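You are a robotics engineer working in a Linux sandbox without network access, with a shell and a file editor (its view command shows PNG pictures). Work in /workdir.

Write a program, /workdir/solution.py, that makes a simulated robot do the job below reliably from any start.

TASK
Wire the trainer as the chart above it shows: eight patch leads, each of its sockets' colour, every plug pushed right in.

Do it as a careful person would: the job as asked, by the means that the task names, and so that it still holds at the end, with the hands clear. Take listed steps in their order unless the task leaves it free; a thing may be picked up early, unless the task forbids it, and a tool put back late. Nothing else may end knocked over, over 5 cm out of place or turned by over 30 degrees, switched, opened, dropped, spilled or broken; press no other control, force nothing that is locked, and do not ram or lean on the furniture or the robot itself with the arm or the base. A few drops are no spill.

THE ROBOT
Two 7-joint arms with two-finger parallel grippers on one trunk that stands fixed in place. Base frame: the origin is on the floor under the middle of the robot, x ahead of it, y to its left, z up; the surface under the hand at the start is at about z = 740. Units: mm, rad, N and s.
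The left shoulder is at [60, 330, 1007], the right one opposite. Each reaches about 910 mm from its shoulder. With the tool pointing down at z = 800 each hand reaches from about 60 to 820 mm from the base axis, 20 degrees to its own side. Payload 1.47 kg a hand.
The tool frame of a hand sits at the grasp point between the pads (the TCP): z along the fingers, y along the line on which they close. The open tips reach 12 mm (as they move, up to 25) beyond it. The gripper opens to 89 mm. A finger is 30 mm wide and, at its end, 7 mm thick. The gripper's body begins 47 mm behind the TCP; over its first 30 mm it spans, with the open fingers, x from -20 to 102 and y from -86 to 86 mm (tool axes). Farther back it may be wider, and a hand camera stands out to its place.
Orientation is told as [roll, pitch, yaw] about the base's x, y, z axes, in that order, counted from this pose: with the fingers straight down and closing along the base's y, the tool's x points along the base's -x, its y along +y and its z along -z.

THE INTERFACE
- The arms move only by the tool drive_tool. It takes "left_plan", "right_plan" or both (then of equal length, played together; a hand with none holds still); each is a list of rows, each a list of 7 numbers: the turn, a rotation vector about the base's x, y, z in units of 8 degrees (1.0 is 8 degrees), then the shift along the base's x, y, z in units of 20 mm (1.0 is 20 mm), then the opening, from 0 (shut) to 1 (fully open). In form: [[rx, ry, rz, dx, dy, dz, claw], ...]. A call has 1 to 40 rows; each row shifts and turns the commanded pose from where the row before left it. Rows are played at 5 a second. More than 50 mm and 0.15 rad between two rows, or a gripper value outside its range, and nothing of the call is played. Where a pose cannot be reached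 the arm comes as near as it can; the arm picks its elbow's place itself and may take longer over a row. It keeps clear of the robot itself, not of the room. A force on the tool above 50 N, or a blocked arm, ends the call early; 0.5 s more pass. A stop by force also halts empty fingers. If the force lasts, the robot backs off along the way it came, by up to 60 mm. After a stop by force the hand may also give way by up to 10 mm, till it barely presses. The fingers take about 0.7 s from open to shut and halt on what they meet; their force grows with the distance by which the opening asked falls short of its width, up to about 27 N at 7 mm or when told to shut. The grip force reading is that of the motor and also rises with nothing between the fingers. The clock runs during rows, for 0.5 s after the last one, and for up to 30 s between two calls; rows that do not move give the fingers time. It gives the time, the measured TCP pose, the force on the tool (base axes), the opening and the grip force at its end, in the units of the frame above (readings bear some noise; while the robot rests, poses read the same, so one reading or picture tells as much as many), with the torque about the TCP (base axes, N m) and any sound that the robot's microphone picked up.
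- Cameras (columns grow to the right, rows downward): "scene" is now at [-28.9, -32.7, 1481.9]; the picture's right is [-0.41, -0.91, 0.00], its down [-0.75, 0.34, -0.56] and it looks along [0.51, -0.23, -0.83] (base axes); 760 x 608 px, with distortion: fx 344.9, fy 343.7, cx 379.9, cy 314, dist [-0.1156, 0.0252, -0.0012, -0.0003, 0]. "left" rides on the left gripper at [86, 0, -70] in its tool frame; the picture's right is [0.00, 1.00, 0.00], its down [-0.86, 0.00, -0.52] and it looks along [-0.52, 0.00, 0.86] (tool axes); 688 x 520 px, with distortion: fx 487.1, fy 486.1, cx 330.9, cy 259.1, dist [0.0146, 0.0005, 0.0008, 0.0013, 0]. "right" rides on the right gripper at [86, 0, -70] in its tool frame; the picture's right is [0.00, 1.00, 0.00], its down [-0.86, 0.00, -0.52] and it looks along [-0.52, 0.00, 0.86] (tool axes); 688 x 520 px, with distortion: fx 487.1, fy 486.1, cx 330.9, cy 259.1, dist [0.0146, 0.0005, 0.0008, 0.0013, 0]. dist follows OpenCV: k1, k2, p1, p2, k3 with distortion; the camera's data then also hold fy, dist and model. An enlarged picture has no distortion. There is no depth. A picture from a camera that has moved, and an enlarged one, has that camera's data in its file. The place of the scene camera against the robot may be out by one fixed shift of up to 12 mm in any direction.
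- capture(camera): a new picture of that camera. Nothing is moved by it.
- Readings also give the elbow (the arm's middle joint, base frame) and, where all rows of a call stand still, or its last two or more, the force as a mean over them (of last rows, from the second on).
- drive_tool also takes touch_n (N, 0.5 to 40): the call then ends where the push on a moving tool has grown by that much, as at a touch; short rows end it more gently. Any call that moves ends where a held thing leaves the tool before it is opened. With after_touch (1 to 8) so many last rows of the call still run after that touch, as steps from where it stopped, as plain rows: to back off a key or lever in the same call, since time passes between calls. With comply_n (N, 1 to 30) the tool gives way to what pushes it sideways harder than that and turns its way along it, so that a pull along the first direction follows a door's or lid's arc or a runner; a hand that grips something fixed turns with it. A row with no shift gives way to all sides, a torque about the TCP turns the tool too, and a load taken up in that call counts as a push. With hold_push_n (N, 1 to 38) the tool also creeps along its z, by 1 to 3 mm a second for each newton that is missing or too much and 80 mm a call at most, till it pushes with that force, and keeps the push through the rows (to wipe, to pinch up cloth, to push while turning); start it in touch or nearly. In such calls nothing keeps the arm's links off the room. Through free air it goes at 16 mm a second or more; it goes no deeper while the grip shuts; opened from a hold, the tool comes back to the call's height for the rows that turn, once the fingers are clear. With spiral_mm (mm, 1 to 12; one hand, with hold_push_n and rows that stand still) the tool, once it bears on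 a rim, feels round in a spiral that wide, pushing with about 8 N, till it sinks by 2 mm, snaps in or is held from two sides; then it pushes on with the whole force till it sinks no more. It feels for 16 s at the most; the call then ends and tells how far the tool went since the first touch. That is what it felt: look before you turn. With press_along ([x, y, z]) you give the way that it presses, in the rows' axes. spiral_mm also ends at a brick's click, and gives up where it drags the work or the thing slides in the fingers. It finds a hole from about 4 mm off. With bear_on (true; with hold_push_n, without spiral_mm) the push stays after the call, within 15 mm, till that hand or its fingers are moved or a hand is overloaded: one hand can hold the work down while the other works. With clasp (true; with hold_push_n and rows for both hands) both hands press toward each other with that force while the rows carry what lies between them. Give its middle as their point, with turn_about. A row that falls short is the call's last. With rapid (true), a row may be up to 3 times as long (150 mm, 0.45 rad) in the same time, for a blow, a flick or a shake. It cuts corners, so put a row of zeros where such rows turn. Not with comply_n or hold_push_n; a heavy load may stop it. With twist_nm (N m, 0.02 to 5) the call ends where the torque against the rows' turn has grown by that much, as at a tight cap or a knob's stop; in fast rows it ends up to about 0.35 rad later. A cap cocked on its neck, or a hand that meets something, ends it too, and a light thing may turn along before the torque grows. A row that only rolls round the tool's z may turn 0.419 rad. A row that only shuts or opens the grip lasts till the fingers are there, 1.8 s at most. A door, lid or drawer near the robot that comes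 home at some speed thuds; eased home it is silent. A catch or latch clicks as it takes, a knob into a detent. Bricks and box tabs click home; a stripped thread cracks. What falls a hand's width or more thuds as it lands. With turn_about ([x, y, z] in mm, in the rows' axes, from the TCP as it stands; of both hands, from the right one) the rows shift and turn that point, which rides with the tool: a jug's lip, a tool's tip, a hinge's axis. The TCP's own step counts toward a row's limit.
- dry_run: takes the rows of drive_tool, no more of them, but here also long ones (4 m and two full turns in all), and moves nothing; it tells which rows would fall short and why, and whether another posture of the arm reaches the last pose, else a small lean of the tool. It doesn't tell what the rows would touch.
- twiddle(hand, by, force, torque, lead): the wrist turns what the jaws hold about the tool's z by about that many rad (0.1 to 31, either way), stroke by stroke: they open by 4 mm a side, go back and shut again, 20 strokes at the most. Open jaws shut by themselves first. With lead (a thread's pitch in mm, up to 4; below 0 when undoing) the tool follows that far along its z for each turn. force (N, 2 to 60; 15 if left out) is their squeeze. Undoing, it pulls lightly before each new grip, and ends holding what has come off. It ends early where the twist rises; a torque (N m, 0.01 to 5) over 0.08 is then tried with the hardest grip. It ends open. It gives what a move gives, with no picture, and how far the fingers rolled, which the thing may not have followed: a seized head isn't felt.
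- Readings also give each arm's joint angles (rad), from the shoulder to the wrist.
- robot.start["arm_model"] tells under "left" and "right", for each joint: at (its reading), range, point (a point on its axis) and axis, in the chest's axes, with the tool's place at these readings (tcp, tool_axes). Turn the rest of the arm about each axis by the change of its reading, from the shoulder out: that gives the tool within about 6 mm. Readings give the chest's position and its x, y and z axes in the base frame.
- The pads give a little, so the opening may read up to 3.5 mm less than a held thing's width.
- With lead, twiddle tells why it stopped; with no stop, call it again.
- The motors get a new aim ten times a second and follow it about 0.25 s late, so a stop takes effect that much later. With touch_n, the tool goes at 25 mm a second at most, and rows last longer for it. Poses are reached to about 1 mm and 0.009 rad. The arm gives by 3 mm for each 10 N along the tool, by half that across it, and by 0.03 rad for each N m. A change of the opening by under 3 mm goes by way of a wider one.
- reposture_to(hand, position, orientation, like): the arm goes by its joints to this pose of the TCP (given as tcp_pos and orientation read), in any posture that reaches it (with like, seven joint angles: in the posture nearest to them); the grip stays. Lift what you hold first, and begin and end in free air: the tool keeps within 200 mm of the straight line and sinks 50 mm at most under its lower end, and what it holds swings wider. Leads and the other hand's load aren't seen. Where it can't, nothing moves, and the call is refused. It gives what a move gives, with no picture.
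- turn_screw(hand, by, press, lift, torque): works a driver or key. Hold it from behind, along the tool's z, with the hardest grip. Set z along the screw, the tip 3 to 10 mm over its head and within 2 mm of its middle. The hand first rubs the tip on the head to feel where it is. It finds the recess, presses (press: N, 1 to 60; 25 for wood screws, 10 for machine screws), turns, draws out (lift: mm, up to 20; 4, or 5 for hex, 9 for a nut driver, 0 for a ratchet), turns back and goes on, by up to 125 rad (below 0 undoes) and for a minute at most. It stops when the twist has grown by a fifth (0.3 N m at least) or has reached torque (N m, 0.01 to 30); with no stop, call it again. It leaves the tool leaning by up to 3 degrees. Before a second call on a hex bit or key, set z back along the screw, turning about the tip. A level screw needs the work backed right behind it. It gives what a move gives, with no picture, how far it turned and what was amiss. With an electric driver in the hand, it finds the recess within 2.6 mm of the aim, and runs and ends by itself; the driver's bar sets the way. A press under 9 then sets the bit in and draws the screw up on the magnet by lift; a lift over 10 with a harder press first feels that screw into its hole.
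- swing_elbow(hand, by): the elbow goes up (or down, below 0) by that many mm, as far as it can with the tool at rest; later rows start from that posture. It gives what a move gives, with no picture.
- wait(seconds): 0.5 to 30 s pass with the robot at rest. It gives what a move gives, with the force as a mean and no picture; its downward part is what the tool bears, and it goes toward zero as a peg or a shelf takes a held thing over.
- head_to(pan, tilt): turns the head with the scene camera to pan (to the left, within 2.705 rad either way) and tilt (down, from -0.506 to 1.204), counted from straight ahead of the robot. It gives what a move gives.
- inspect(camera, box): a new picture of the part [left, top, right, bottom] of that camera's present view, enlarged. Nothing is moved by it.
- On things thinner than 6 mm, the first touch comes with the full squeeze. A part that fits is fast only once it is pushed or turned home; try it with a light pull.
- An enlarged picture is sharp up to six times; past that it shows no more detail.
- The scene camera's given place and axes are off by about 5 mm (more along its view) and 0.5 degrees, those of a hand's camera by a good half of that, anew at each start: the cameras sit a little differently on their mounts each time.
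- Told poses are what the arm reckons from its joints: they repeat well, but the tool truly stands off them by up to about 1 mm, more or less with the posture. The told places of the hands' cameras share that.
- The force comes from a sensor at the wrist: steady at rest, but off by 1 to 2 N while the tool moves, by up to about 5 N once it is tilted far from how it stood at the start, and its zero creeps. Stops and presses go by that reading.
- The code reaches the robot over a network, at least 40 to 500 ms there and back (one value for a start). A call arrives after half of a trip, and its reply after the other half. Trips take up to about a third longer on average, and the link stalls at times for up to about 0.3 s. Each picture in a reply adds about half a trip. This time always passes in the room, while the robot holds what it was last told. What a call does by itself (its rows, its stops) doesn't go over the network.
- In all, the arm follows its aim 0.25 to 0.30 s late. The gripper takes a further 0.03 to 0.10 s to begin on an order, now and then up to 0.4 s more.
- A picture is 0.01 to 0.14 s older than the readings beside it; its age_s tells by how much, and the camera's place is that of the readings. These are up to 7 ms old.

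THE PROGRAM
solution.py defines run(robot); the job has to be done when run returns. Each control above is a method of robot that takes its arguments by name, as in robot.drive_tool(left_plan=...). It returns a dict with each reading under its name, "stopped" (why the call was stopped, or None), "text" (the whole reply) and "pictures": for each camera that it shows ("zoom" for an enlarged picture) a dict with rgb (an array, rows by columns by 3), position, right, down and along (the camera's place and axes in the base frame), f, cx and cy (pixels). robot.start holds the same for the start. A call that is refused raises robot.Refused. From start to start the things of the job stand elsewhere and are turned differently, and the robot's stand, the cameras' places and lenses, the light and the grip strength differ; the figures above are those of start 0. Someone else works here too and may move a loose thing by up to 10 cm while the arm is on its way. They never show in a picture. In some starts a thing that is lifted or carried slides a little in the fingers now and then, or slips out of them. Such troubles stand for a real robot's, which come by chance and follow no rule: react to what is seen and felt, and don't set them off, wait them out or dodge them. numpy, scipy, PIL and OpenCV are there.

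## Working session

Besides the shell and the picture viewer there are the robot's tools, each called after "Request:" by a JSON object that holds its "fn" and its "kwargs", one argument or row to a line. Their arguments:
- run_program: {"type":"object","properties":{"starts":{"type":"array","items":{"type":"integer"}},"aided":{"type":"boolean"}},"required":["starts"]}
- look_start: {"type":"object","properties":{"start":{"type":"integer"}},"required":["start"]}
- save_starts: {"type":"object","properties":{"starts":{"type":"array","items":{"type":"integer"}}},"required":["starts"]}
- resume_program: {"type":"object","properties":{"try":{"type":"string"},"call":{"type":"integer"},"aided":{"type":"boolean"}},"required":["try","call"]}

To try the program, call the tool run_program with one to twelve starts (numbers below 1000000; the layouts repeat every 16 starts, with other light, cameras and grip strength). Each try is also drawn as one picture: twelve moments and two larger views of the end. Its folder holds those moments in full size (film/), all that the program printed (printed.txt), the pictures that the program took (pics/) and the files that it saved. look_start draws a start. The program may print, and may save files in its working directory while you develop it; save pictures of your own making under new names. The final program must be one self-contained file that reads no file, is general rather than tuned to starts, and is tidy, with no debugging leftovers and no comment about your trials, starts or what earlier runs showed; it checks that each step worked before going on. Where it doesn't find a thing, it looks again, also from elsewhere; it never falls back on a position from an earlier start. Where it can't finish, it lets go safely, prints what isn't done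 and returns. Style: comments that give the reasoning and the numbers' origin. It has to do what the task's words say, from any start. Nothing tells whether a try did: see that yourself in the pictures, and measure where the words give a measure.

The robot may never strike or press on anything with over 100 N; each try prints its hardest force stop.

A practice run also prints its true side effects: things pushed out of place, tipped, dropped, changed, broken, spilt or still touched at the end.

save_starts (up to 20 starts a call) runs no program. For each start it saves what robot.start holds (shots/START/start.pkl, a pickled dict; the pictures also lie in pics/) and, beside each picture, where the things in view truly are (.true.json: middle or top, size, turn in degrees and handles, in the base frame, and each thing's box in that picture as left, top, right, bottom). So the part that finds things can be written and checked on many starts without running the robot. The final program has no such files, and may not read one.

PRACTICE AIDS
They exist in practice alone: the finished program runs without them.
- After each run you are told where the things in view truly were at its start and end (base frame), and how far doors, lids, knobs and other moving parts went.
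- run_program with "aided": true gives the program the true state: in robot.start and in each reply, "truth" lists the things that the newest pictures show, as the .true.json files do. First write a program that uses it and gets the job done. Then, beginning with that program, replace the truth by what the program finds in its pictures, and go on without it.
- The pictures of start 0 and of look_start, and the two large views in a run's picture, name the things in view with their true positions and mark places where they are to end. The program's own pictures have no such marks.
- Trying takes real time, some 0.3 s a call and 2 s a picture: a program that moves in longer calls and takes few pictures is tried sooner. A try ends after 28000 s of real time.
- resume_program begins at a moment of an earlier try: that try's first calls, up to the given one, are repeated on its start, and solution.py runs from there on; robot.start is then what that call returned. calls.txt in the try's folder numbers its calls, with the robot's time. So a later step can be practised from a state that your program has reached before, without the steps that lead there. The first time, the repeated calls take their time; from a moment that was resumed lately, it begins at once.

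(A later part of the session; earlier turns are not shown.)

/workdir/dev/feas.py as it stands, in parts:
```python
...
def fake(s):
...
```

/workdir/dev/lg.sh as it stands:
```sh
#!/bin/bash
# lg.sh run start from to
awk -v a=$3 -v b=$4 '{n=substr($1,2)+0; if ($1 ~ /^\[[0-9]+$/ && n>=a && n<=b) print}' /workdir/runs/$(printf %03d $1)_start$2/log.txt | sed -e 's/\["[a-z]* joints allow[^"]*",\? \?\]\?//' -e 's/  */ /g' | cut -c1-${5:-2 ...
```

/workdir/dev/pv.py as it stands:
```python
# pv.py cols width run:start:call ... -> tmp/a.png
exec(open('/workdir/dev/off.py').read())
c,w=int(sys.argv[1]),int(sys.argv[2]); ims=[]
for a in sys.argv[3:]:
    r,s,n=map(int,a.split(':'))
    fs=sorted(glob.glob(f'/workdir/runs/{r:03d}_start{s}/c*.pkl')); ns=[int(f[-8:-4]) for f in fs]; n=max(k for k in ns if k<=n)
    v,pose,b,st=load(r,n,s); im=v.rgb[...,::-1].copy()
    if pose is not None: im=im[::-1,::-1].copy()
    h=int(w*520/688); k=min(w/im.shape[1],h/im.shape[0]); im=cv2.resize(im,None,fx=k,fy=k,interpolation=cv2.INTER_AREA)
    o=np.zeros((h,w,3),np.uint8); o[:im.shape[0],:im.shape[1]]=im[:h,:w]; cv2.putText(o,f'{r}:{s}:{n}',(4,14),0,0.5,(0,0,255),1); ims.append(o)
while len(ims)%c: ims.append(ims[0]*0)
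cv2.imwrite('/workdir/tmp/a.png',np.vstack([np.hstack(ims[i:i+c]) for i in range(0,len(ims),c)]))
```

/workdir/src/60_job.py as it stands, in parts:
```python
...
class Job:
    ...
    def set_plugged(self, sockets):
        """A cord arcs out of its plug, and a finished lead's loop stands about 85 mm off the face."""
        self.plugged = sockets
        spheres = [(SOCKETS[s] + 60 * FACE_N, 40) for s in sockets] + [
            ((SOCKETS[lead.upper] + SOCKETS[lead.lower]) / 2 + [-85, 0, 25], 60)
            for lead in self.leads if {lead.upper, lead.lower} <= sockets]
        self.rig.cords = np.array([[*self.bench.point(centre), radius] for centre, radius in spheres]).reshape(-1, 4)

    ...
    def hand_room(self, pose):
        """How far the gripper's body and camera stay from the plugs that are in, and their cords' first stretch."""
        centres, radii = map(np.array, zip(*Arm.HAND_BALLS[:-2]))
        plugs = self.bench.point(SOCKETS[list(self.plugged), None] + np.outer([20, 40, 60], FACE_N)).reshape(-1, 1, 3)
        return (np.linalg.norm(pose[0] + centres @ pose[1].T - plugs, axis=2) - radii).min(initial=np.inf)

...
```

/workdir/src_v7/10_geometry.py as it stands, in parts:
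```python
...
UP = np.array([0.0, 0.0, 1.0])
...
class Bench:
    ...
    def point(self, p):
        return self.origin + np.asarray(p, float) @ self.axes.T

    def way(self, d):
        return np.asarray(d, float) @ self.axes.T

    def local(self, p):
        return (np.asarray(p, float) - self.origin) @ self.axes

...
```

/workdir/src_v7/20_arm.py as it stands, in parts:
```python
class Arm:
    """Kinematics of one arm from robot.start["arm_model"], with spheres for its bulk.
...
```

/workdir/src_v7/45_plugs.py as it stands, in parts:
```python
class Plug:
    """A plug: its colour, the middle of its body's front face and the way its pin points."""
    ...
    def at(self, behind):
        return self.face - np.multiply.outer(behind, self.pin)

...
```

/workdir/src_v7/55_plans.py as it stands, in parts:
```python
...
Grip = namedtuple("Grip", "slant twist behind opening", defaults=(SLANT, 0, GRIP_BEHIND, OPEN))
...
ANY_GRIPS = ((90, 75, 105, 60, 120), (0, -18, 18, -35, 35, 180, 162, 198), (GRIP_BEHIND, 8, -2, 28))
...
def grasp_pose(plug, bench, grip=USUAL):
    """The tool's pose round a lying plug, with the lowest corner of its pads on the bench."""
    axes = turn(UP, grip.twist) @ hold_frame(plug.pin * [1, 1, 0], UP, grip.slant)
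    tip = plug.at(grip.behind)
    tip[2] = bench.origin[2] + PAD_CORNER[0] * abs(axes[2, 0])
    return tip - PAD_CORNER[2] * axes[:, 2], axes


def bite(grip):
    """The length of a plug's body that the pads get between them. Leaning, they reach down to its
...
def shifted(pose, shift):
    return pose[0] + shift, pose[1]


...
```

```bash
cd /workdir && cat > tmp/t32.py <<'E'
exec(open('/workdir/dev/feas.py').read())
job=fake(5); b=job.bench; job.set_plugged({10,11,12,13,14,15,3,4,5,6,7}); job.rig.parked={'right'}
for x in (-80,-90,-100,-110,-125):
  for ang in (90,60,30,0,120,150,180):
    pin=b.way([-np.cos(np.radians(ang)),np.sin(np.radians(ang)),0]); mid=b.point([x,30,6.5]); p=Plug('yellow',mid+20*pin,pin)
    if max(b.local([p.at(-16),p.at(42)])[:,0])>-72: continue
    best=[]
    for sl,tw,be in itertools.product(*ANY_GRIPS):
        g=Grip(sl,tw,be)
        if bite(g)<=9: continue
        gp=grasp_pose(p,b,g); room=min(job.hand_room(shifted(gp,h*UP)) for h in (0,35,70))
        balls=np.array([c for c,r in Arm.HAND_BALLS]); rad=np.array([r for c,r in Arm.HAND_BALLS])
        gap=(b.gap(gp[0]+balls@gp[1].T)-rad)[:-2].min()
        best.append((round(min(room,gap+10)),round(room),round(gap),sl,tw,be))
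    print(x,ang,sum(o[0]>=12 for o in best),sorted(best)[-1])
E
python tmp/t32.py; grep -n "def lay_again" -A45 src_v3/60_job.py | head -70; sed -n 95,138p src/20_arm.py
```

```text
-80 90 0 (-1, -1, 24, 120, 35, 19.0)
-90 90 0 (4, 4, 31, 120, 35, 19.0)
-90 60 2 (12, 12, 46, 120, 35, 28)
-90 120 3 (21, 21, 27, 60, -35, 19.0)
-100 90 0 (11, 11, 38, 120, 35, 19.0)
-100 60 5 (21, 21, 27, 60, 198, 19.0)
-100 30 15 (37, 41, 27, 60, 198, 19.0)
-100 0 24 (38, 38, 53, 75, 180, 8)
-100 120 9 (30, 30, 27, 60, -35, 19.0)
-110 90 5 (20, 20, 27, 60, -35, -2)
-110 60 10 (30, 30, 27, 60, 198, 19.0)
-110 30 22 (40, 40, 53, 75, 198, 8)
-110 0 29 (48, 48, 53, 75, 180, 8)
-110 120 15 (37, 40, 27, 60, -35, 19.0)
-110 150 33 (41, 41, 53, 75, -35, 28)
-110 180 38 (44, 44, 53, 75, 0, 28)
-125 90 23 (33, 33, 27, 60, -35, -2)
-125 60 27 (37, 44, 27, 60, 198, 19.0)
-125 30 37 (55, 55, 53, 75, 198, 8)
-125 0 35 (62, 62, 53, 75, 180, 8)
-125 120 32 (43, 43, 53, 75, -35, 28)
-125 150 46 (56, 56, 53, 75, -35, 28)
-125 180 50 (58, 58, 53, 75, 0, 28)
654:    def lay_again(self, lead, seconds):
655-        """The free plug can't be taken: pull the other one out, lift the lead and lay it anew."""
656-        rig, bench, held, anchor = self.rig, self.bench, usual_hold(lead.colour), self.anchor(lead)
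657-        litter = self.litter.without(bench, lead.free, 0)
658-        for way, heading in itertools.product(self.ways_in(anchor, HANDS[int(SOCKETS[anchor, 1] < 0)]), HEADINGS):
659-            standoff, seated, seen, clear = way.in_and_out(held)
660-            level, top = (hanging_pose(bench, way.ready(lead.free), bench.way(turn(UP, -SIDE[way.hand] * heading)[:, 0]), height)
661-                          for height in (READY, HANG + 30))
662-            laying = self.plan_laying(lead, rig.plan(way.hand, [level, top]), [top], way, seconds, litter)
663-            if laying:
664-                plan = rig.link(rig.plan(way.hand, [clear, seen, seated, standoff, way.entry()], keep=30), laying.plan, level[0])
665-                if plan.cost < 9:
666-                    DEV_log("lay again", round(laying.cost, 1), self.bench.local(laying.free.face), laying.free.pin)  # DEV
667-                    self.unplug(way, plan)
668-                    self.litter = litter
669-                    self.go(way.hand, [standoff, way.entry()], 100)
670-                    rig.swivel(laying.plan, level[0])
671-                    self.lay_and_insert(lead, laying, way)
672-                    return
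673-
674-    def second_end(self, lead):
675-        anchor = self.anchor(lead)
676-        plug = self.find_free_plug(lead) and lead.free
677-        ways = self.ways_in(lead.upper + lead.lower - anchor, self.at_work()[0])
678-        if plug:
679-            # Its own cord may pass under it, and does no harm there.
680-            for way in ways if plug.crowding < 2.5 * CROWDED and self.failures(plug) < 2 else ():
681-                plan = self.plan_carrying(plug, way, anchor)
682-                if plan.cost < 9:
683-                    self.take(plug, plan, 2.5 * CROWDED)
684-                    self.litter = self.litter.without(self.bench, plug, 0)
685-                    self.go(way.hand, self.carrying_poses(plug, way), 140)
686-                    self.rig.swivel(way.plan, self.tail(anchor))
687-                    self.insert(way)
688-                    return
689-            lanes = self.lanes(lead, anchor, self.litter.without(self.bench, plug, 0))
690-            for way, hand in itertools.product(ways, self.at_work()) if self.failures(plug) < 4 else ():
691-                place = self.move_plug(hand, plug, lanes, lambda p: self.plan_carrying(p, way, anchor).cost < 6)
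692-                if place:
693-                    self.litter, lead.free = self.litter.without(self.bench, plug, 0), place
694-                    raise Setback("the free plug had to be moved first")
695-        self.lay_again(lead, ways)
696-        raise Setback("the free %s plug couldn't be taken as it lay" % lead.colour)
697-
698-    # ---- the whole job ----
699-
        return Q[ok]

    def follow(self, Q, poses):
        """Carry postures along a line of poses. Returns all steps (poses x n x 7) and which got through."""
        steps, good = [], np.ones(len(Q), bool)
        for pose in poses:
            nxt, ok = self.solve(pose, Q, 8)
            good &= ok & (np.abs(nxt - Q).max(1) < 0.45)
            Q = nxt
            steps.append(Q)
        return np.array(steps), good

    def strain(self, Q):
        """A cost that grows near the ends of the joints and near singular postures."""
        tcp, _, points, axes, _ = self.chain(Q)
        weakest = np.linalg.svd(self._jacobian(tcp, points, axes), compute_uv=False)[:, -1]
        room = np.minimum(Q - self.limits[:, 0], self.limits[:, 1] - Q)
        return (6 * (np.clip(1 - room / 0.45, 0, 1) ** 2).sum(1)
                + 8 * np.clip(1 - weakest / 0.25, 0, 1) ** 2)

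    def clearance(self, Q, bench, other=None):
        """Per posture: how far the links, and how far the hand, stay from the room and the robot."""
        B, r, n = self.balls(Q), self.radii, len(self.LINK_BALLS)
        gap = bench.gap(B) if bench is not None else B[..., 2] - 900
        # The mast of the head stands at x = -100; the arm's own column is under its shoulder.
        gap = np.minimum(gap, np.hypot(B[..., 0] + 100, B[..., 1]) - np.where(B[..., 2] > 1350, 130, 60))
        column = B[:, 3:] - self.shoulder
        column[..., 2] = np.maximum(column[..., 2], 0)
        gap[:, 3:] = np.minimum(gap[:, 3:], np.linalg.norm(column, axis=2) - 85)
        upper = np.linalg.norm(B[:, 6:, None] - B[:, None, :3], axis=3) - r[:3]
        gap[:, 6:] = np.minimum(gap[:, 6:], upper.min(2))
        fore = np.linalg.norm(B[:, n:, None] - B[:, None, 3:6], axis=3) - r[3:6]
        gap[:, n:] = np.minimum(gap[:, n:], fore.min(2) + 10)
        if other is not None:       # the robot itself halts its arms about 45 mm apart by these spheres
            gap = np.minimum(gap, (np.linalg.norm(B[:, :, None] - other[0], axis=3) - other[1]).min(2) - 50)
        gap -= r
        return gap[:, :n].min(1), gap[:, n:].min(1)

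    def bulk(self, q):
        """Centres and radii of the whole arm at a posture, as an obstacle for the other one."""
        column = self.shoulder + np.outer([0, -120, -240], UP)
        return np.vstack([self.balls(np.array([q], float))[0], column]), np.r_[self.radii, 105, 70, 70]
```

```bash
cd /workdir && dev/lg.sh 21 63 775 805 170 | grep -v "way in"; python dev/pv.py 2 688 21:63:785 21:63:800 21:63:820 21:63:832
```

```text
[775 1483s 2747r] drive_tool left 1.5s 3.7r [664.5 310.7 941.9] F [ 0.6 -1. 1. ] w 12.1 q [ 2.17 -1.28 -1.61 1.32 -0.61 1.44 -2.31] 
[776 1485s 2749r] gripped front -1.0 (98) rear 0.9 (0.084) aside 0.0
[776 1485s 2749r] rings [] bench [ 0.85 -0.42 1.46] hole [0. 0. 0.]
[777 1485s 2751r] drive_tool left 1.2s 2.2r [658.6 318.9 937.1] F [ 0.8 -1. 1.3] w 12.1 q [ 2.13 -1.29 -1.6 1.35 -0.62 1.44 -2.32] 
[778 1486s 2752r] rings [] bench [ 0.85 -0.42 1.46] hole [0. 0. 0.]
[779 1486s 2755r] drive_tool left 1.3s 2.7r [671.5 301.3 950.2] F [ 0.4 -0.6 1. ] w 12.1 q [ 2.21 -1.28 -1.61 1.28 -0.61 1.45 -2.3 ] 
[780 1487s 2757r] rings [0] bench [1.12 0.58 1.52] hole [0. 0. 0.]
[781 1487s 2760r] drive_tool left 1.8s 3.4r [655. 280. 913.1] F [ 0.6 -1.2 1.6] w 12.1 q [ 2.11 -1.3 -1.62 1.51 -0.67 1.28 -2.24] 
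[782 1489s 2768r] drive_tool left 2.9s 7.4r [668.5 279.6 899.7] F [-0.2 -1.7 2.5] w 12.1 q [ 2.16 -1.32 -1.65 1.45 -0.68 1.28 -2.26] 
[782 1492s 2768r] probe (0, 0) from [-9.64 -0.12 -0.45] to [ 9.36 -0.4 -0.73] F [-1.91 -0.13 -2.35]
[783 1492s 2770r] drive_tool left 1.1s 2.7r [671.2 279.6 896.9] F [-0.5 -3. 3.4] w 12.1 q [ 2.17 -1.33 -1.65 1.44 -0.68 1.29 -2.27] 
[783 1493s 2770r] stage False [13.36 0.32 0.58] [13.16 -0.63 -0.76] F [-2.33 -1.03 -2.42]
[784 1493s 2773r] drive_tool left 1.1s 2.9r [673. 280.2 895.4] F [-4.1 -3. 5.4] w 12.1 q [ 2.18 -1.33 -1.66 1.42 -0.68 1.29 -2.28] 
[784 1494s 2773r] stage False [17.36 0.83 1.19] [15.4 -0.22 -0.56] F [-6.29 -1.81 -1.59]
[785 1494s 2776r] drive_tool left 1.1s 2.6r [674.5 280. 893.9] F [-5.6 -2.4 7.5] w 12.1 q [ 2.19 -1.34 -1.66 1.41 -0.68 1.3 -2.28] 
[785 1495s 2776r] stage False [21.36 1. 1.64] [17.47 -0.47 -0.58] F [-8.84 -1.08 -1.49]
[786 1495s 2778r] drive_tool left 1.1s 2.5r [675.7 280.1 893. ] F [-11.3 -2.5 11.3] w 12.1 q [ 2.2 -1.34 -1.66 1.39 -0.68 1.31 -2.29] 
[786 1496s 2778r] stage False [25.36 1.37 2.1 ] [18.82 -0.52 -0.75] F [-15.55 -2.08 -0.58]
[787 1496s 2781r] drive_tool left 1.0s 3.0r [677.3 280.3 891.7] F [-16.9 -1.3 14.3] w 12.1 q [ 2.21 -1.34 -1.66 1.37 -0.68 1.32 -2.29] 'heard: snap']
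[787 1498s 2781r] stage True [29.36 1.79 2.69] [20.75 -0.46 -0.62] F [-21.64 -2.46 1.57]
[788 1498s 2783r] drive_tool left 1.1s 2.2r [676.6 279.7 891.6] F [-1.3 -2.1 4. ] w 12.1 q [ 2.19 -1.34 -1.66 1.41 -0.69 1.29 -2.28] 
[788 1499s 2783r] push True [20.75 -0.45 -0.63] F [-3.32 -0.47 -1.7 ]
[789 1499s 2786r] drive_tool left 1.1s 2.3r [677.2 280.4 891.2] F [ 0.4 -1. 1. ] w 17.3 q [ 2.2 -1.33 -1.67 1.4 -0.69 1.29 -2.28] 
[790 1500s 2789r] drive_tool left 1.1s 3.0r [673.4 280.6 895.5] F [ 0.2 -0.9 0.8] w 17.3 q [ 2.18 -1.33 -1.66 1.42 -0.69 1.29 -2.27] 
[791 1501s 2791r] drive_tool left 1.1s 2.6r [672.9 280.2 895.3] F [ 0.5 -1.1 0.8] w 12.1 q [ 2.18 -1.33 -1.66 1.43 -0.69 1.29 -2.27] 
[792 1502s 2793r] drive_tool left 1.1s 1.7r [673.7 280. 895.5] F [-7.4 1.1 7.1] w 12.1 q [ 2.19 -1.33 -1.66 1.41 -0.68 1.31 -2.27] 
[792 1503s 2793r] stage True [19.63 -0.12 -0.03] [15.85 0.08 -0.45] F [-9.83 0.41 2.03]
[793 1503s 2795r] drive_tool left 1.1s 1.8r [674.7 279.7 895. ] F [-12.8 2.1 11.6] w 12.1 q [ 2.2 -1.33 -1.66 1.39 -0.68 1.31 -2.28] 
[793 1504s 2795r] stage True [23.63 -0.18 0.34] [16.78 -0.18 -0.95] F [-16.83 0.71 3.18]
[794 1504s 2797r] drive_tool left 1.0s 2.2r [674.1 279.5 895.2] F [-0.8 -0.9 3.2] w 12.1 q [ 2.19 -1.33 -1.66 1.42 -0.69 1.29 -2.27] 
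[794 1505s 2797r] push True [16.49 0.04 -1.04] F [-2.4 0.26 -0.72]
[795 1505s 2800r] drive_tool left 1.5s 2.6r [674.1 279.7 893.8] F [ 0.4 -1. 1.1] w 17.3 q [ 2.19 -1.33 -1.66 1.42 -0.69 1.29 -2.27] 
[796 1507s 2801r] drive_tool left 1.5s 1.6r [675.7 313.4 937.1] F [ 0.7 -1.5 1.3] w 17.3 q [ 2.18 -1.28 -1.61 1.32 -0.65 1.41 -2.3 ] 
[798 1508s 2804r] drive_tool left 1.7s 1.8r [ 667.4 339.5 1023.9] F [ 0.4 -1.4 1. ] w 25.9 q [ 2.2 -1.18 -1.54 1.15 -0.58 1.59 -2.3 ] 
[799 1510s 2806r] shot
[799 1510s 2806r] === lead 0 9 9
[800 1510s 2808r] reposture_to left 1.7s 2.0r [ 563.4 362.5 1008.2] F [ 0.1 -0.7 1. ] w 25.9 q [ 2.29 -0.97 -1.62 1.25 -0.81 2.04 -2.66] 
[801 1512s 2810r] drive_tool left 1.5s 2.1r [ 563.2 362.2 1008.1] F [ 0.5 -0.4 0.6] w 88.7 q [ 2.29 -0.97 -1.62 1.25 -0.81 2.05 -2.66] 
[803 1513s 2813r] drive_tool left 1.7s 1.9r [ 563.2 362.2 1008.2] F [ 0.4 -0.4 0.5] w 25.6 q [ 2.29 -0.97 -1.62 1.25 -0.81 2.05 -2.66] 
[803 1515s 2814r] survey [-80. 206.] r(-178,307) 0.91 c0/0
[803 1515s 2814r] free plug doubts [9] [[19.0]]
[803 1515s 2814r] free plug 9 [-178.49 307.18 6.5 ] [-0.04 1. 0. ] expected [-180.84 307.86 6.5 ] [-0.05 1. 0. ]
[803 1515s 2814r] take left red [-178.49 307.18 6.5 ] [-0.04 1. 0. ] Grip(slant=60.0, twist=0, behind=19.0, opening=26.0) (0.0, 0.0) 0.20843197274075795
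[804 1515s 2819r] reposture_to left 3.9s 5.9r [477.9 393.5 852.8] F [ 0.6 -0.6 0.6] w 25.6 q [ 1.85 -0.73 -1.6 2.27 -1.23 1.46 -0.64] 
[805 1519s 2820r] close look [([1.8, 0.1], np.float64(0.74))]
```

View /workdir/tmp/a.png

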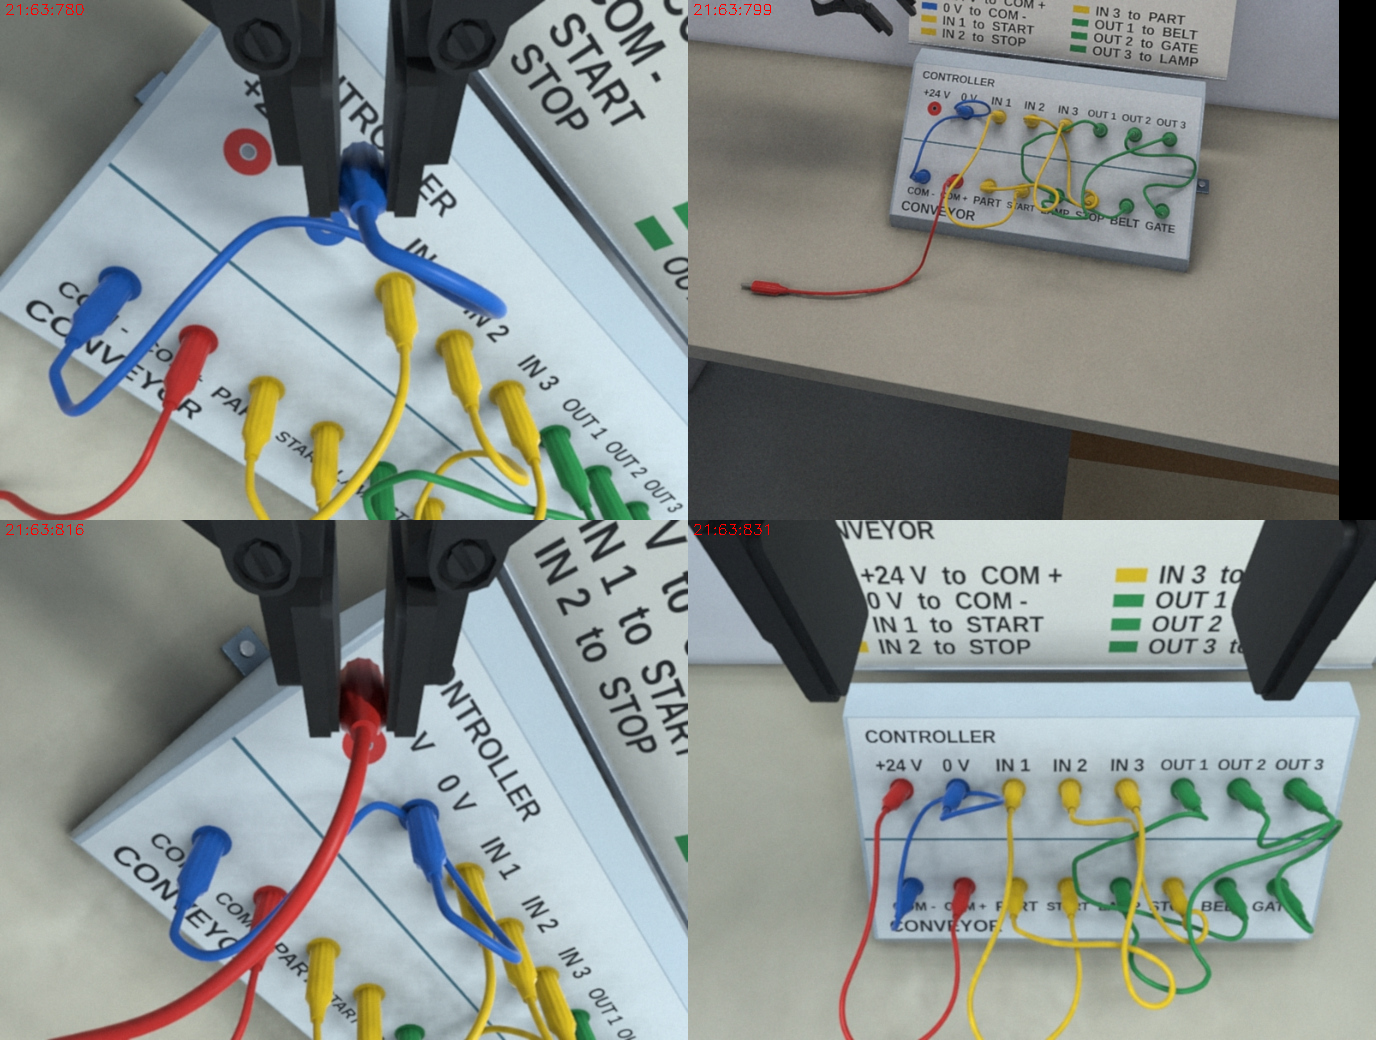

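```bash
cd /workdir && cat > tmp/t33.py <<'E'
import re,glob,numpy as np,pickle
rows=[]
for f in sorted(glob.glob('runs/02[01]_start*/log.txt')+glob.glob('runs/018_start*/log.txt')):
    rings=[];st=[];sock=None
    for l in open(f):
        m=re.search(r'=== lead (\d+) (\d+) (\w+)',l)
        if m:
            u,lo,a=m.groups(); sock=int(lo) if a=='None' else int(u)+int(lo)-int(a); rings=[]; st=[]
        m=re.search(r'\[(\d+) .* rings \[(.*?)\]',l)
        if m: rings.append((int(m.group(1)),sock in [int(x) for x in m.group(2).split(',') if x.strip()]))
        m=re.search(r'stage (\w+) \[.*?\] \[(.*?)\] F \[(.*?)\]',l)
        if m: st.append((m.group(1)=='True',float(m.group(2).split()[0]),-float(m.group(3).split()[0])))
        m=re.search(r'\] push (\w+)',l)
        if m and rings:
            rows.append((f[5:16],sock,rings,st)); rings=[]; st=[]
pickle.dump(rows,open('tmp/rows2.pk','wb'))
print(len(rows),'never seen',sum(not any(s for _,s in r[2]) for r in rows))
def fmt(st): return ' '.join('%s%.1f/%.0f'%('*' if s else '',d,l) for s,d,l in st)
for r in rows[:12]: print(r[0],r[1],fmt(r[3]))
print('-- ring unseen')
for r in rows:
    if not any(s for _,s in r[2]): print(r[0],r[1],[n for n,_ in r[2]],fmt(r[3]))
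print('-- high pre-snap load')
for r in rows:
    pre=[l for s,d,l in r[3] if not s]
    if pre and max(pre)>11.5: print(r[0],r[1],r[2],fmt(r[3]))
E
python tmp/t33.py
```

```text
579 never seen 41
018_start32 12 10.9/8 *15.2/8 *15.8/19
018_start32 13 11.1/8 *15.4/8 *16.3/19
018_start32 14 10.8/8 *14.6/8 *15.6/19
018_start32 5 10.9/5 13.3/10 *17.5/9 *17.5/19
018_start32 15 11.8/2 13.8/9 *18.0/8 *18.5/18
018_start32 6 10.3/9 *14.5/8 *15.3/19
018_start32 7 11.3/8 *15.6/8 *16.4/20
018_start32 11 9.6/4 11.0/8 *14.8/8 *15.7/13 *15.7/18
018_start32 3 11.2/3 13.5/8 *17.5/8 *18.4/14
018_start32 10 9.5/7 11.0/11 *15.2/11 *15.2/17
018_start32 4 10.1/2 11.6/7 13.0/10 *16.9/11 *17.0/15
018_start32 2 10.0/5 11.4/10 *15.5/8 *15.9/15
-- ring unseen
018_start32 14 [112] 10.8/8 *14.6/8 *15.6/19
018_start34 12 [37] 10.7/8 *14.3/9 *15.8/15
018_start34 13 [75] 8.4/6 9.4/10 10.7/13 10.8/12 12.4/8 *14.6/11 *14.6/17
018_start41 13 [76] 9.9/7 11.7/12 *15.4/11 *15.4/18
018_start43 12 [38] 8.4/7 9.8/12 *14.1/11 *14.2/17
018_start43 13 [77] 9.8/8 13.1/9 *14.9/15
018_start43 14 [131] 9.2/7 10.9/12 *14.8/12 *14.8/20
018_start44 4 [551, 553, 555] 7.8/2 10.9/3 12.5/7 13.6/12 15.0/18 15.4/24 17.1/26
018_start44 4 [620, 622, 624] 10.8/3 12.1/9 15.1/11 15.8/17 16.1/25
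018_start44 4 [839, 841, 843] 14.2/0 18.3/1 19.6/5 19.9/12 20.3/19
018_start44 4 [881, 883, 885] 7.9/7 8.8/13
020_start48 11 [40] 10.7/8 *15.1/8 *15.7/18
020_start48 13 [114] 10.7/6 12.8/11 *16.8/11 *16.9/19
020_start48 14 [188] 9.6/8 *13.5/8 *14.6/17
020_start49 11 [35] 9.3/8 10.4/13 *14.3/13 *15.2/19
020_start50 12 [75] 12.0/5 13.9/10 *18.4/9 *18.4/20
020_start50 3 [150] 11.9/5 13.9/10 *18.3/9 *18.3/19
020_start50 2 [1143] 11.2/7 13.9/9 *16.7/12 *18.0/21
020_start51 12 [83] 8.9/7 10.4/11 *14.4/11 *14.4/17
020_start53 11 [35] 11.0/5 13.0/9 *17.4/8 *17.8/18
020_start53 3 [256] 14.4/0 18.1/0 22.2/1
020_start54 14 [216] 9.6/7 12.6/9 *14.9/12 *17.0/17
020_start55 11 [34] 11.1/4 12.9/10 *17.3/9 *17.6/19
020_start56 11 [34] 8.4/2 11.0/5 12.9/10 *17.1/9 *17.2/23
020_start57 11 [37] 10.2/6 10.2/5 10.2/4 11.3/10 *15.3/9 *15.8/15
020_start57 12 [99] 11.6/2 13.2/7 15.3/8 *18.6/10 *18.6/19
020_start58 11 [34] 11.1/6 14.2/8 *16.7/13 *18.2/19
020_start58 13 [110] 8.2/7 9.8/12 10.4/16 12.8/10 *14.6/15
021_start60 14 [242] 9.1/7 10.8/12 *14.5/12 *14.7/19
021_start62 12 [73] 10.4/7 *14.0/8 *15.1/12 *16.7/17
021_start62 14 [217] 8.6/1 11.6/4 13.3/9 *16.6/9 *17.9/16
021_start63 11 [35] 11.8/6 14.7/8 *17.5/11 *18.0/22
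021_start63 1 [776, 778, 780] 13.2/2 15.4/6 17.5/9 18.8/16 *20.8/22
021_start64 11 [37] 9.8/7 11.0/11 *15.2/10 *15.3/17
021_start65 11 [37] 9.6/4 11.1/9 *15.0/8 *15.7/12 *15.8/19
021_start67 14 [191] 10.8/2 12.3/6 15.7/8 *17.8/10 *17.9/17
021_start69 12 [77] 8.1/1 10.9/3 13.0/4 14.7/9 *18.6/9 *19.2/14
021_start69 13 [117] 10.2/3 11.7/7 14.3/8 *16.9/10 *16.9/16
021_start69 14 [180] 10.3/7 13.3/8 *15.9/13 *16.2/20
021_start71 11 [35] 9.6/8 12.7/8 *14.5/12 *14.9/20
021_start71 12 [77] 8.8/0 10.2/3 14.2/3 16.1/8 18.7/9 *21.2/13
-- high pre-snap load
018_start33 14 [(111, True)] 7.5/8 9.4/13 *13.1/12 *14.5/19
018_start33 15 [(176, True)] 9.9/6 11.6/12 *15.4/11 *15.6/19
018_start33 3 [(289, True)] 6.7/7 8.1/12
018_start33 7 [(463, True)] 7.0/9 8.8/13 *12.6/15
018_start33 0 [(774, True)] 8.2/2 8.3/2 7.9/1 11.0/4 13.1/8 15.2/14 *19.0/14
018_start34 13 [(75, False)] 8.4/6 9.4/10 10.7/13 10.8/12 12.4/8 *14.6/11 *14.6/17
018_start34 15 [(211, False), (213, True)] 8.3/7 9.4/10 10.7/15 10.7/13 10.9/13 *14.7/11 *14.8/19
018_start35 15 [(190, True)] 9.6/7 11.1/12 *15.2/11 *15.2/18
018_start36 6 [(247, True)] 10.1/7 11.4/11 12.8/15 *15.2/18
018_start36 7 [(286, True), (288, True), (290, True), (307, True), (309, True), (311, True)] 6.8/4 8.7/11 9.9/15 *14.8/14
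018_start36 3 [(711, True)] 12.0/4 13.7/9 14.6/15 16.4/21 *20.8/20
018_start36 4 [(818, True)] 9.7/8 11.2/12 *14.9/13 *15.1/21
018_start36 9 [(1011, False), (1013, False), (1015, True)] 10.5/8 13.1/12 *15.5/17
018_start38 11 [(422, True)] 5.3/5 6.3/10 8.0/13 *12.0/13 *12.2/18
018_start40 7 [(245, True)] 9.4/7 11.0/13 *15.0/11 *15.1/18
018_start41 13 [(76, False)] 9.9/7 11.7/12 *15.4/11 *15.4/18
018_start43 12 [(38, False)] 8.4/7 9.8/12 *14.1/11 *14.2/17
018_start43 14 [(131, False)] 9.2/7 10.9/12 *14.8/12 *14.8/20
018_start43 15 [(213, False), (215, True)] 7.2/7 8.7/13
018_start43 15 [(282, False), (284, True)] 10.4/7 12.4/12 *16.1/11 *16.2/19
018_start44 14 [(111, True)] 10.4/7 12.2/12 *16.3/11 *16.4/18
018_start44 15 [(223, True)] 9.9/7 11.9/12 *15.4/11 *15.5/20
018_start44 4 [(551, False), (553, False), (555, False)] 7.8/2 10.9/3 12.5/7 13.6/12 15.0/18 15.4/24 17.1/26
018_start44 4 [(620, False), (622, False), (624, False)] 10.8/3 12.1/9 15.1/11 15.8/17 16.1/25
018_start44 4 [(839, False), (841, False), (843, False)] 14.2/0 18.3/1 19.6/5 19.9/12 20.3/19
018_start44 4 [(881, False), (883, False), (885, False)] 7.9/7 8.8/13
018_start44 1 [(1028, True)] 8.3/7 9.7/12 *13.7/11 *13.8/20
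018_start46 4 [(462, True)] 8.6/7 10.3/12 *14.1/13 *14.2/21
018_start47 3 [(323, True)] 8.1/7 10.0/13 *14.0/14 *15.2/19
020_start48 4 [(417, True)] 8.8/7 9.5/10 10.6/15 *14.3/14
020_start49 11 [(35, False)] 9.3/8 10.4/13 *14.3/13 *15.2/19
020_start50 6 [(718, True)] 7.4/5 8.9/9 10.5/12 *14.5/12 *14.7/18
020_start50 7 [(1033, False), (1035, True), (1037, False)] 10.2/4 11.6/11 14.3/13 *17.2/17
020_start52 7 [(334, True)] 12.2/7 13.8/12 *17.7/12 *17.8/19
020_start54 11 [(37, True)] 8.4/7 10.2/12 *14.0/11 *15.9/15
020_start55 7 [(336, True)] 7.2/7 8.8/12 *12.9/11 *13.4/18
020_start55 4 [(403, True)] 9.6/8 11.3/12 *14.9/12 *16.1/19
020_start55 8 [(509, False), (511, False), (513, True)] 9.8/2 9.6/1 13.4/4 15.9/8 18.0/14 *21.8/14
020_start56 1 [(538, True)] 9.0/6 10.8/12 *14.6/13 *15.0/22
020_start58 13 [(110, False)] 8.2/7 9.8/12 10.4/16 12.8/10 *14.6/15
020_start58 14 [(172, True)] 8.9/8 9.7/12 9.8/10 10.3/14 *14.8/8 *14.9/15
020_start58 15 [(253, True)] 8.1/7 8.6/12 9.6/15 10.1/14 *14.7/13 *16.1/19
020_start58 6 [(284, True)] 8.6/7 9.7/12 10.5/16 10.6/16 10.6/12 *15.1/13 *15.5/18
020_start59 11 [(35, True)] 7.5/7 9.2/13 *12.7/14
020_start59 12 [(75, True)] 9.1/6 10.5/10 10.7/10 10.6/9 11.7/13 *16.0/13 *16.2/20
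020_start59 10 [(395, True)] 6.2/9 7.9/14 *12.2/14
021_start60 11 [(37, True)] 7.3/8 8.6/12 9.4/16 9.5/16 12.0/9 *14.4/16
021_start60 14 [(242, False)] 9.1/7 10.8/12 *14.5/12 *14.7/19
021_start60 7 [(371, True)] 6.2/8 7.8/13 *11.8/12 *12.2/19
021_start60 2 [(477, True)] 6.5/8 8.4/12 9.3/17 *13.3/17
021_start60 9 [(508, False), (510, True)] 7.3/7 8.3/12 *12.7/12 *13.0/19
021_start60 0 [(618, True)] 7.2/8 9.1/12 *13.3/11 *13.5/21
021_start61 12 [(72, True)] 9.1/5 10.3/8 11.7/12 11.8/11 11.4/9 *15.9/8 *15.9/15
021_start61 7 [(331, True)] 10.7/8 12.0/12 *15.7/12 *15.8/18
021_start62 11 [(34, True)] 7.4/8 8.7/12 *13.1/12 *14.9/16
021_start62 10 [(408, True)] 5.6/7 6.8/11 8.2/15 11.2/8 *13.4/14
021_start62 4 [(559, True)] 7.3/6 8.5/10 9.6/15 9.9/13 *14.3/13 *16.1/16
021_start62 9 [(869, True)] 6.3/7 7.5/12 *12.6/11 *13.6/16
021_start63 7 [(521, True)] 7.4/7 9.1/12 *12.9/10 *13.0/19
021_start63 1 [(776, False), (778, False), (780, False)] 13.2/2 15.4/6 17.5/9 18.8/16 *20.8/22
021_start65 4 [(397, True)] 8.4/1 8.4/1 8.6/0 10.7/3 13.0/6 14.8/11 17.2/13 *19.2/18
021_start65 8 [(531, False), (533, False), (535, True)] 8.2/9 10.6/15 *14.5/15
021_start66 13 [(114, True)] 8.3/5 9.2/8 10.1/12 10.1/11 10.3/10 *13.8/10 *15.0/15
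021_start67 12 [(75, True)] 7.4/1 7.4/1 10.1/3 11.8/8 12.7/12 14.1/14 14.1/14 *18.6/13 *19.9/17
021_start67 3 [(158, True)] 6.7/5 6.9/10 6.9/10 7.0/9 8.6/13 *12.7/12 *14.1/16
021_start67 15 [(273, True)] 10.8/4 12.3/8 13.7/13 *17.5/12 *18.0/19
021_start68 5 [(206, True)] 8.8/8 10.2/12 *14.6/12 *15.6/16
021_start70 6 [(270, True)] 10.4/7 12.3/12 *16.2/11 *16.2/18
021_start70 8 [(485, True)] 8.2/-0 11.1/3 11.6/3 14.1/5 16.3/12 *20.0/11 *20.0/24
021_start71 13 [(120, True)] 7.9/6 8.9/9 9.8/13 *13.9/13 *13.9/19
021_start71 6 [(367, True)] 7.4/7 8.8/12 *13.1/12
```

```bash
cd /workdir; wc -l src/*.py
```

```text
   115 src/10_geometry.py
   138 src/20_arm.py
   143 src/30_camera.py
   141 src/40_trainer.py
   311 src/45_plugs.py
   305 src/50_rig.py
   285 src/55_plans.py
   971 src/60_job.py
  2409 total
```

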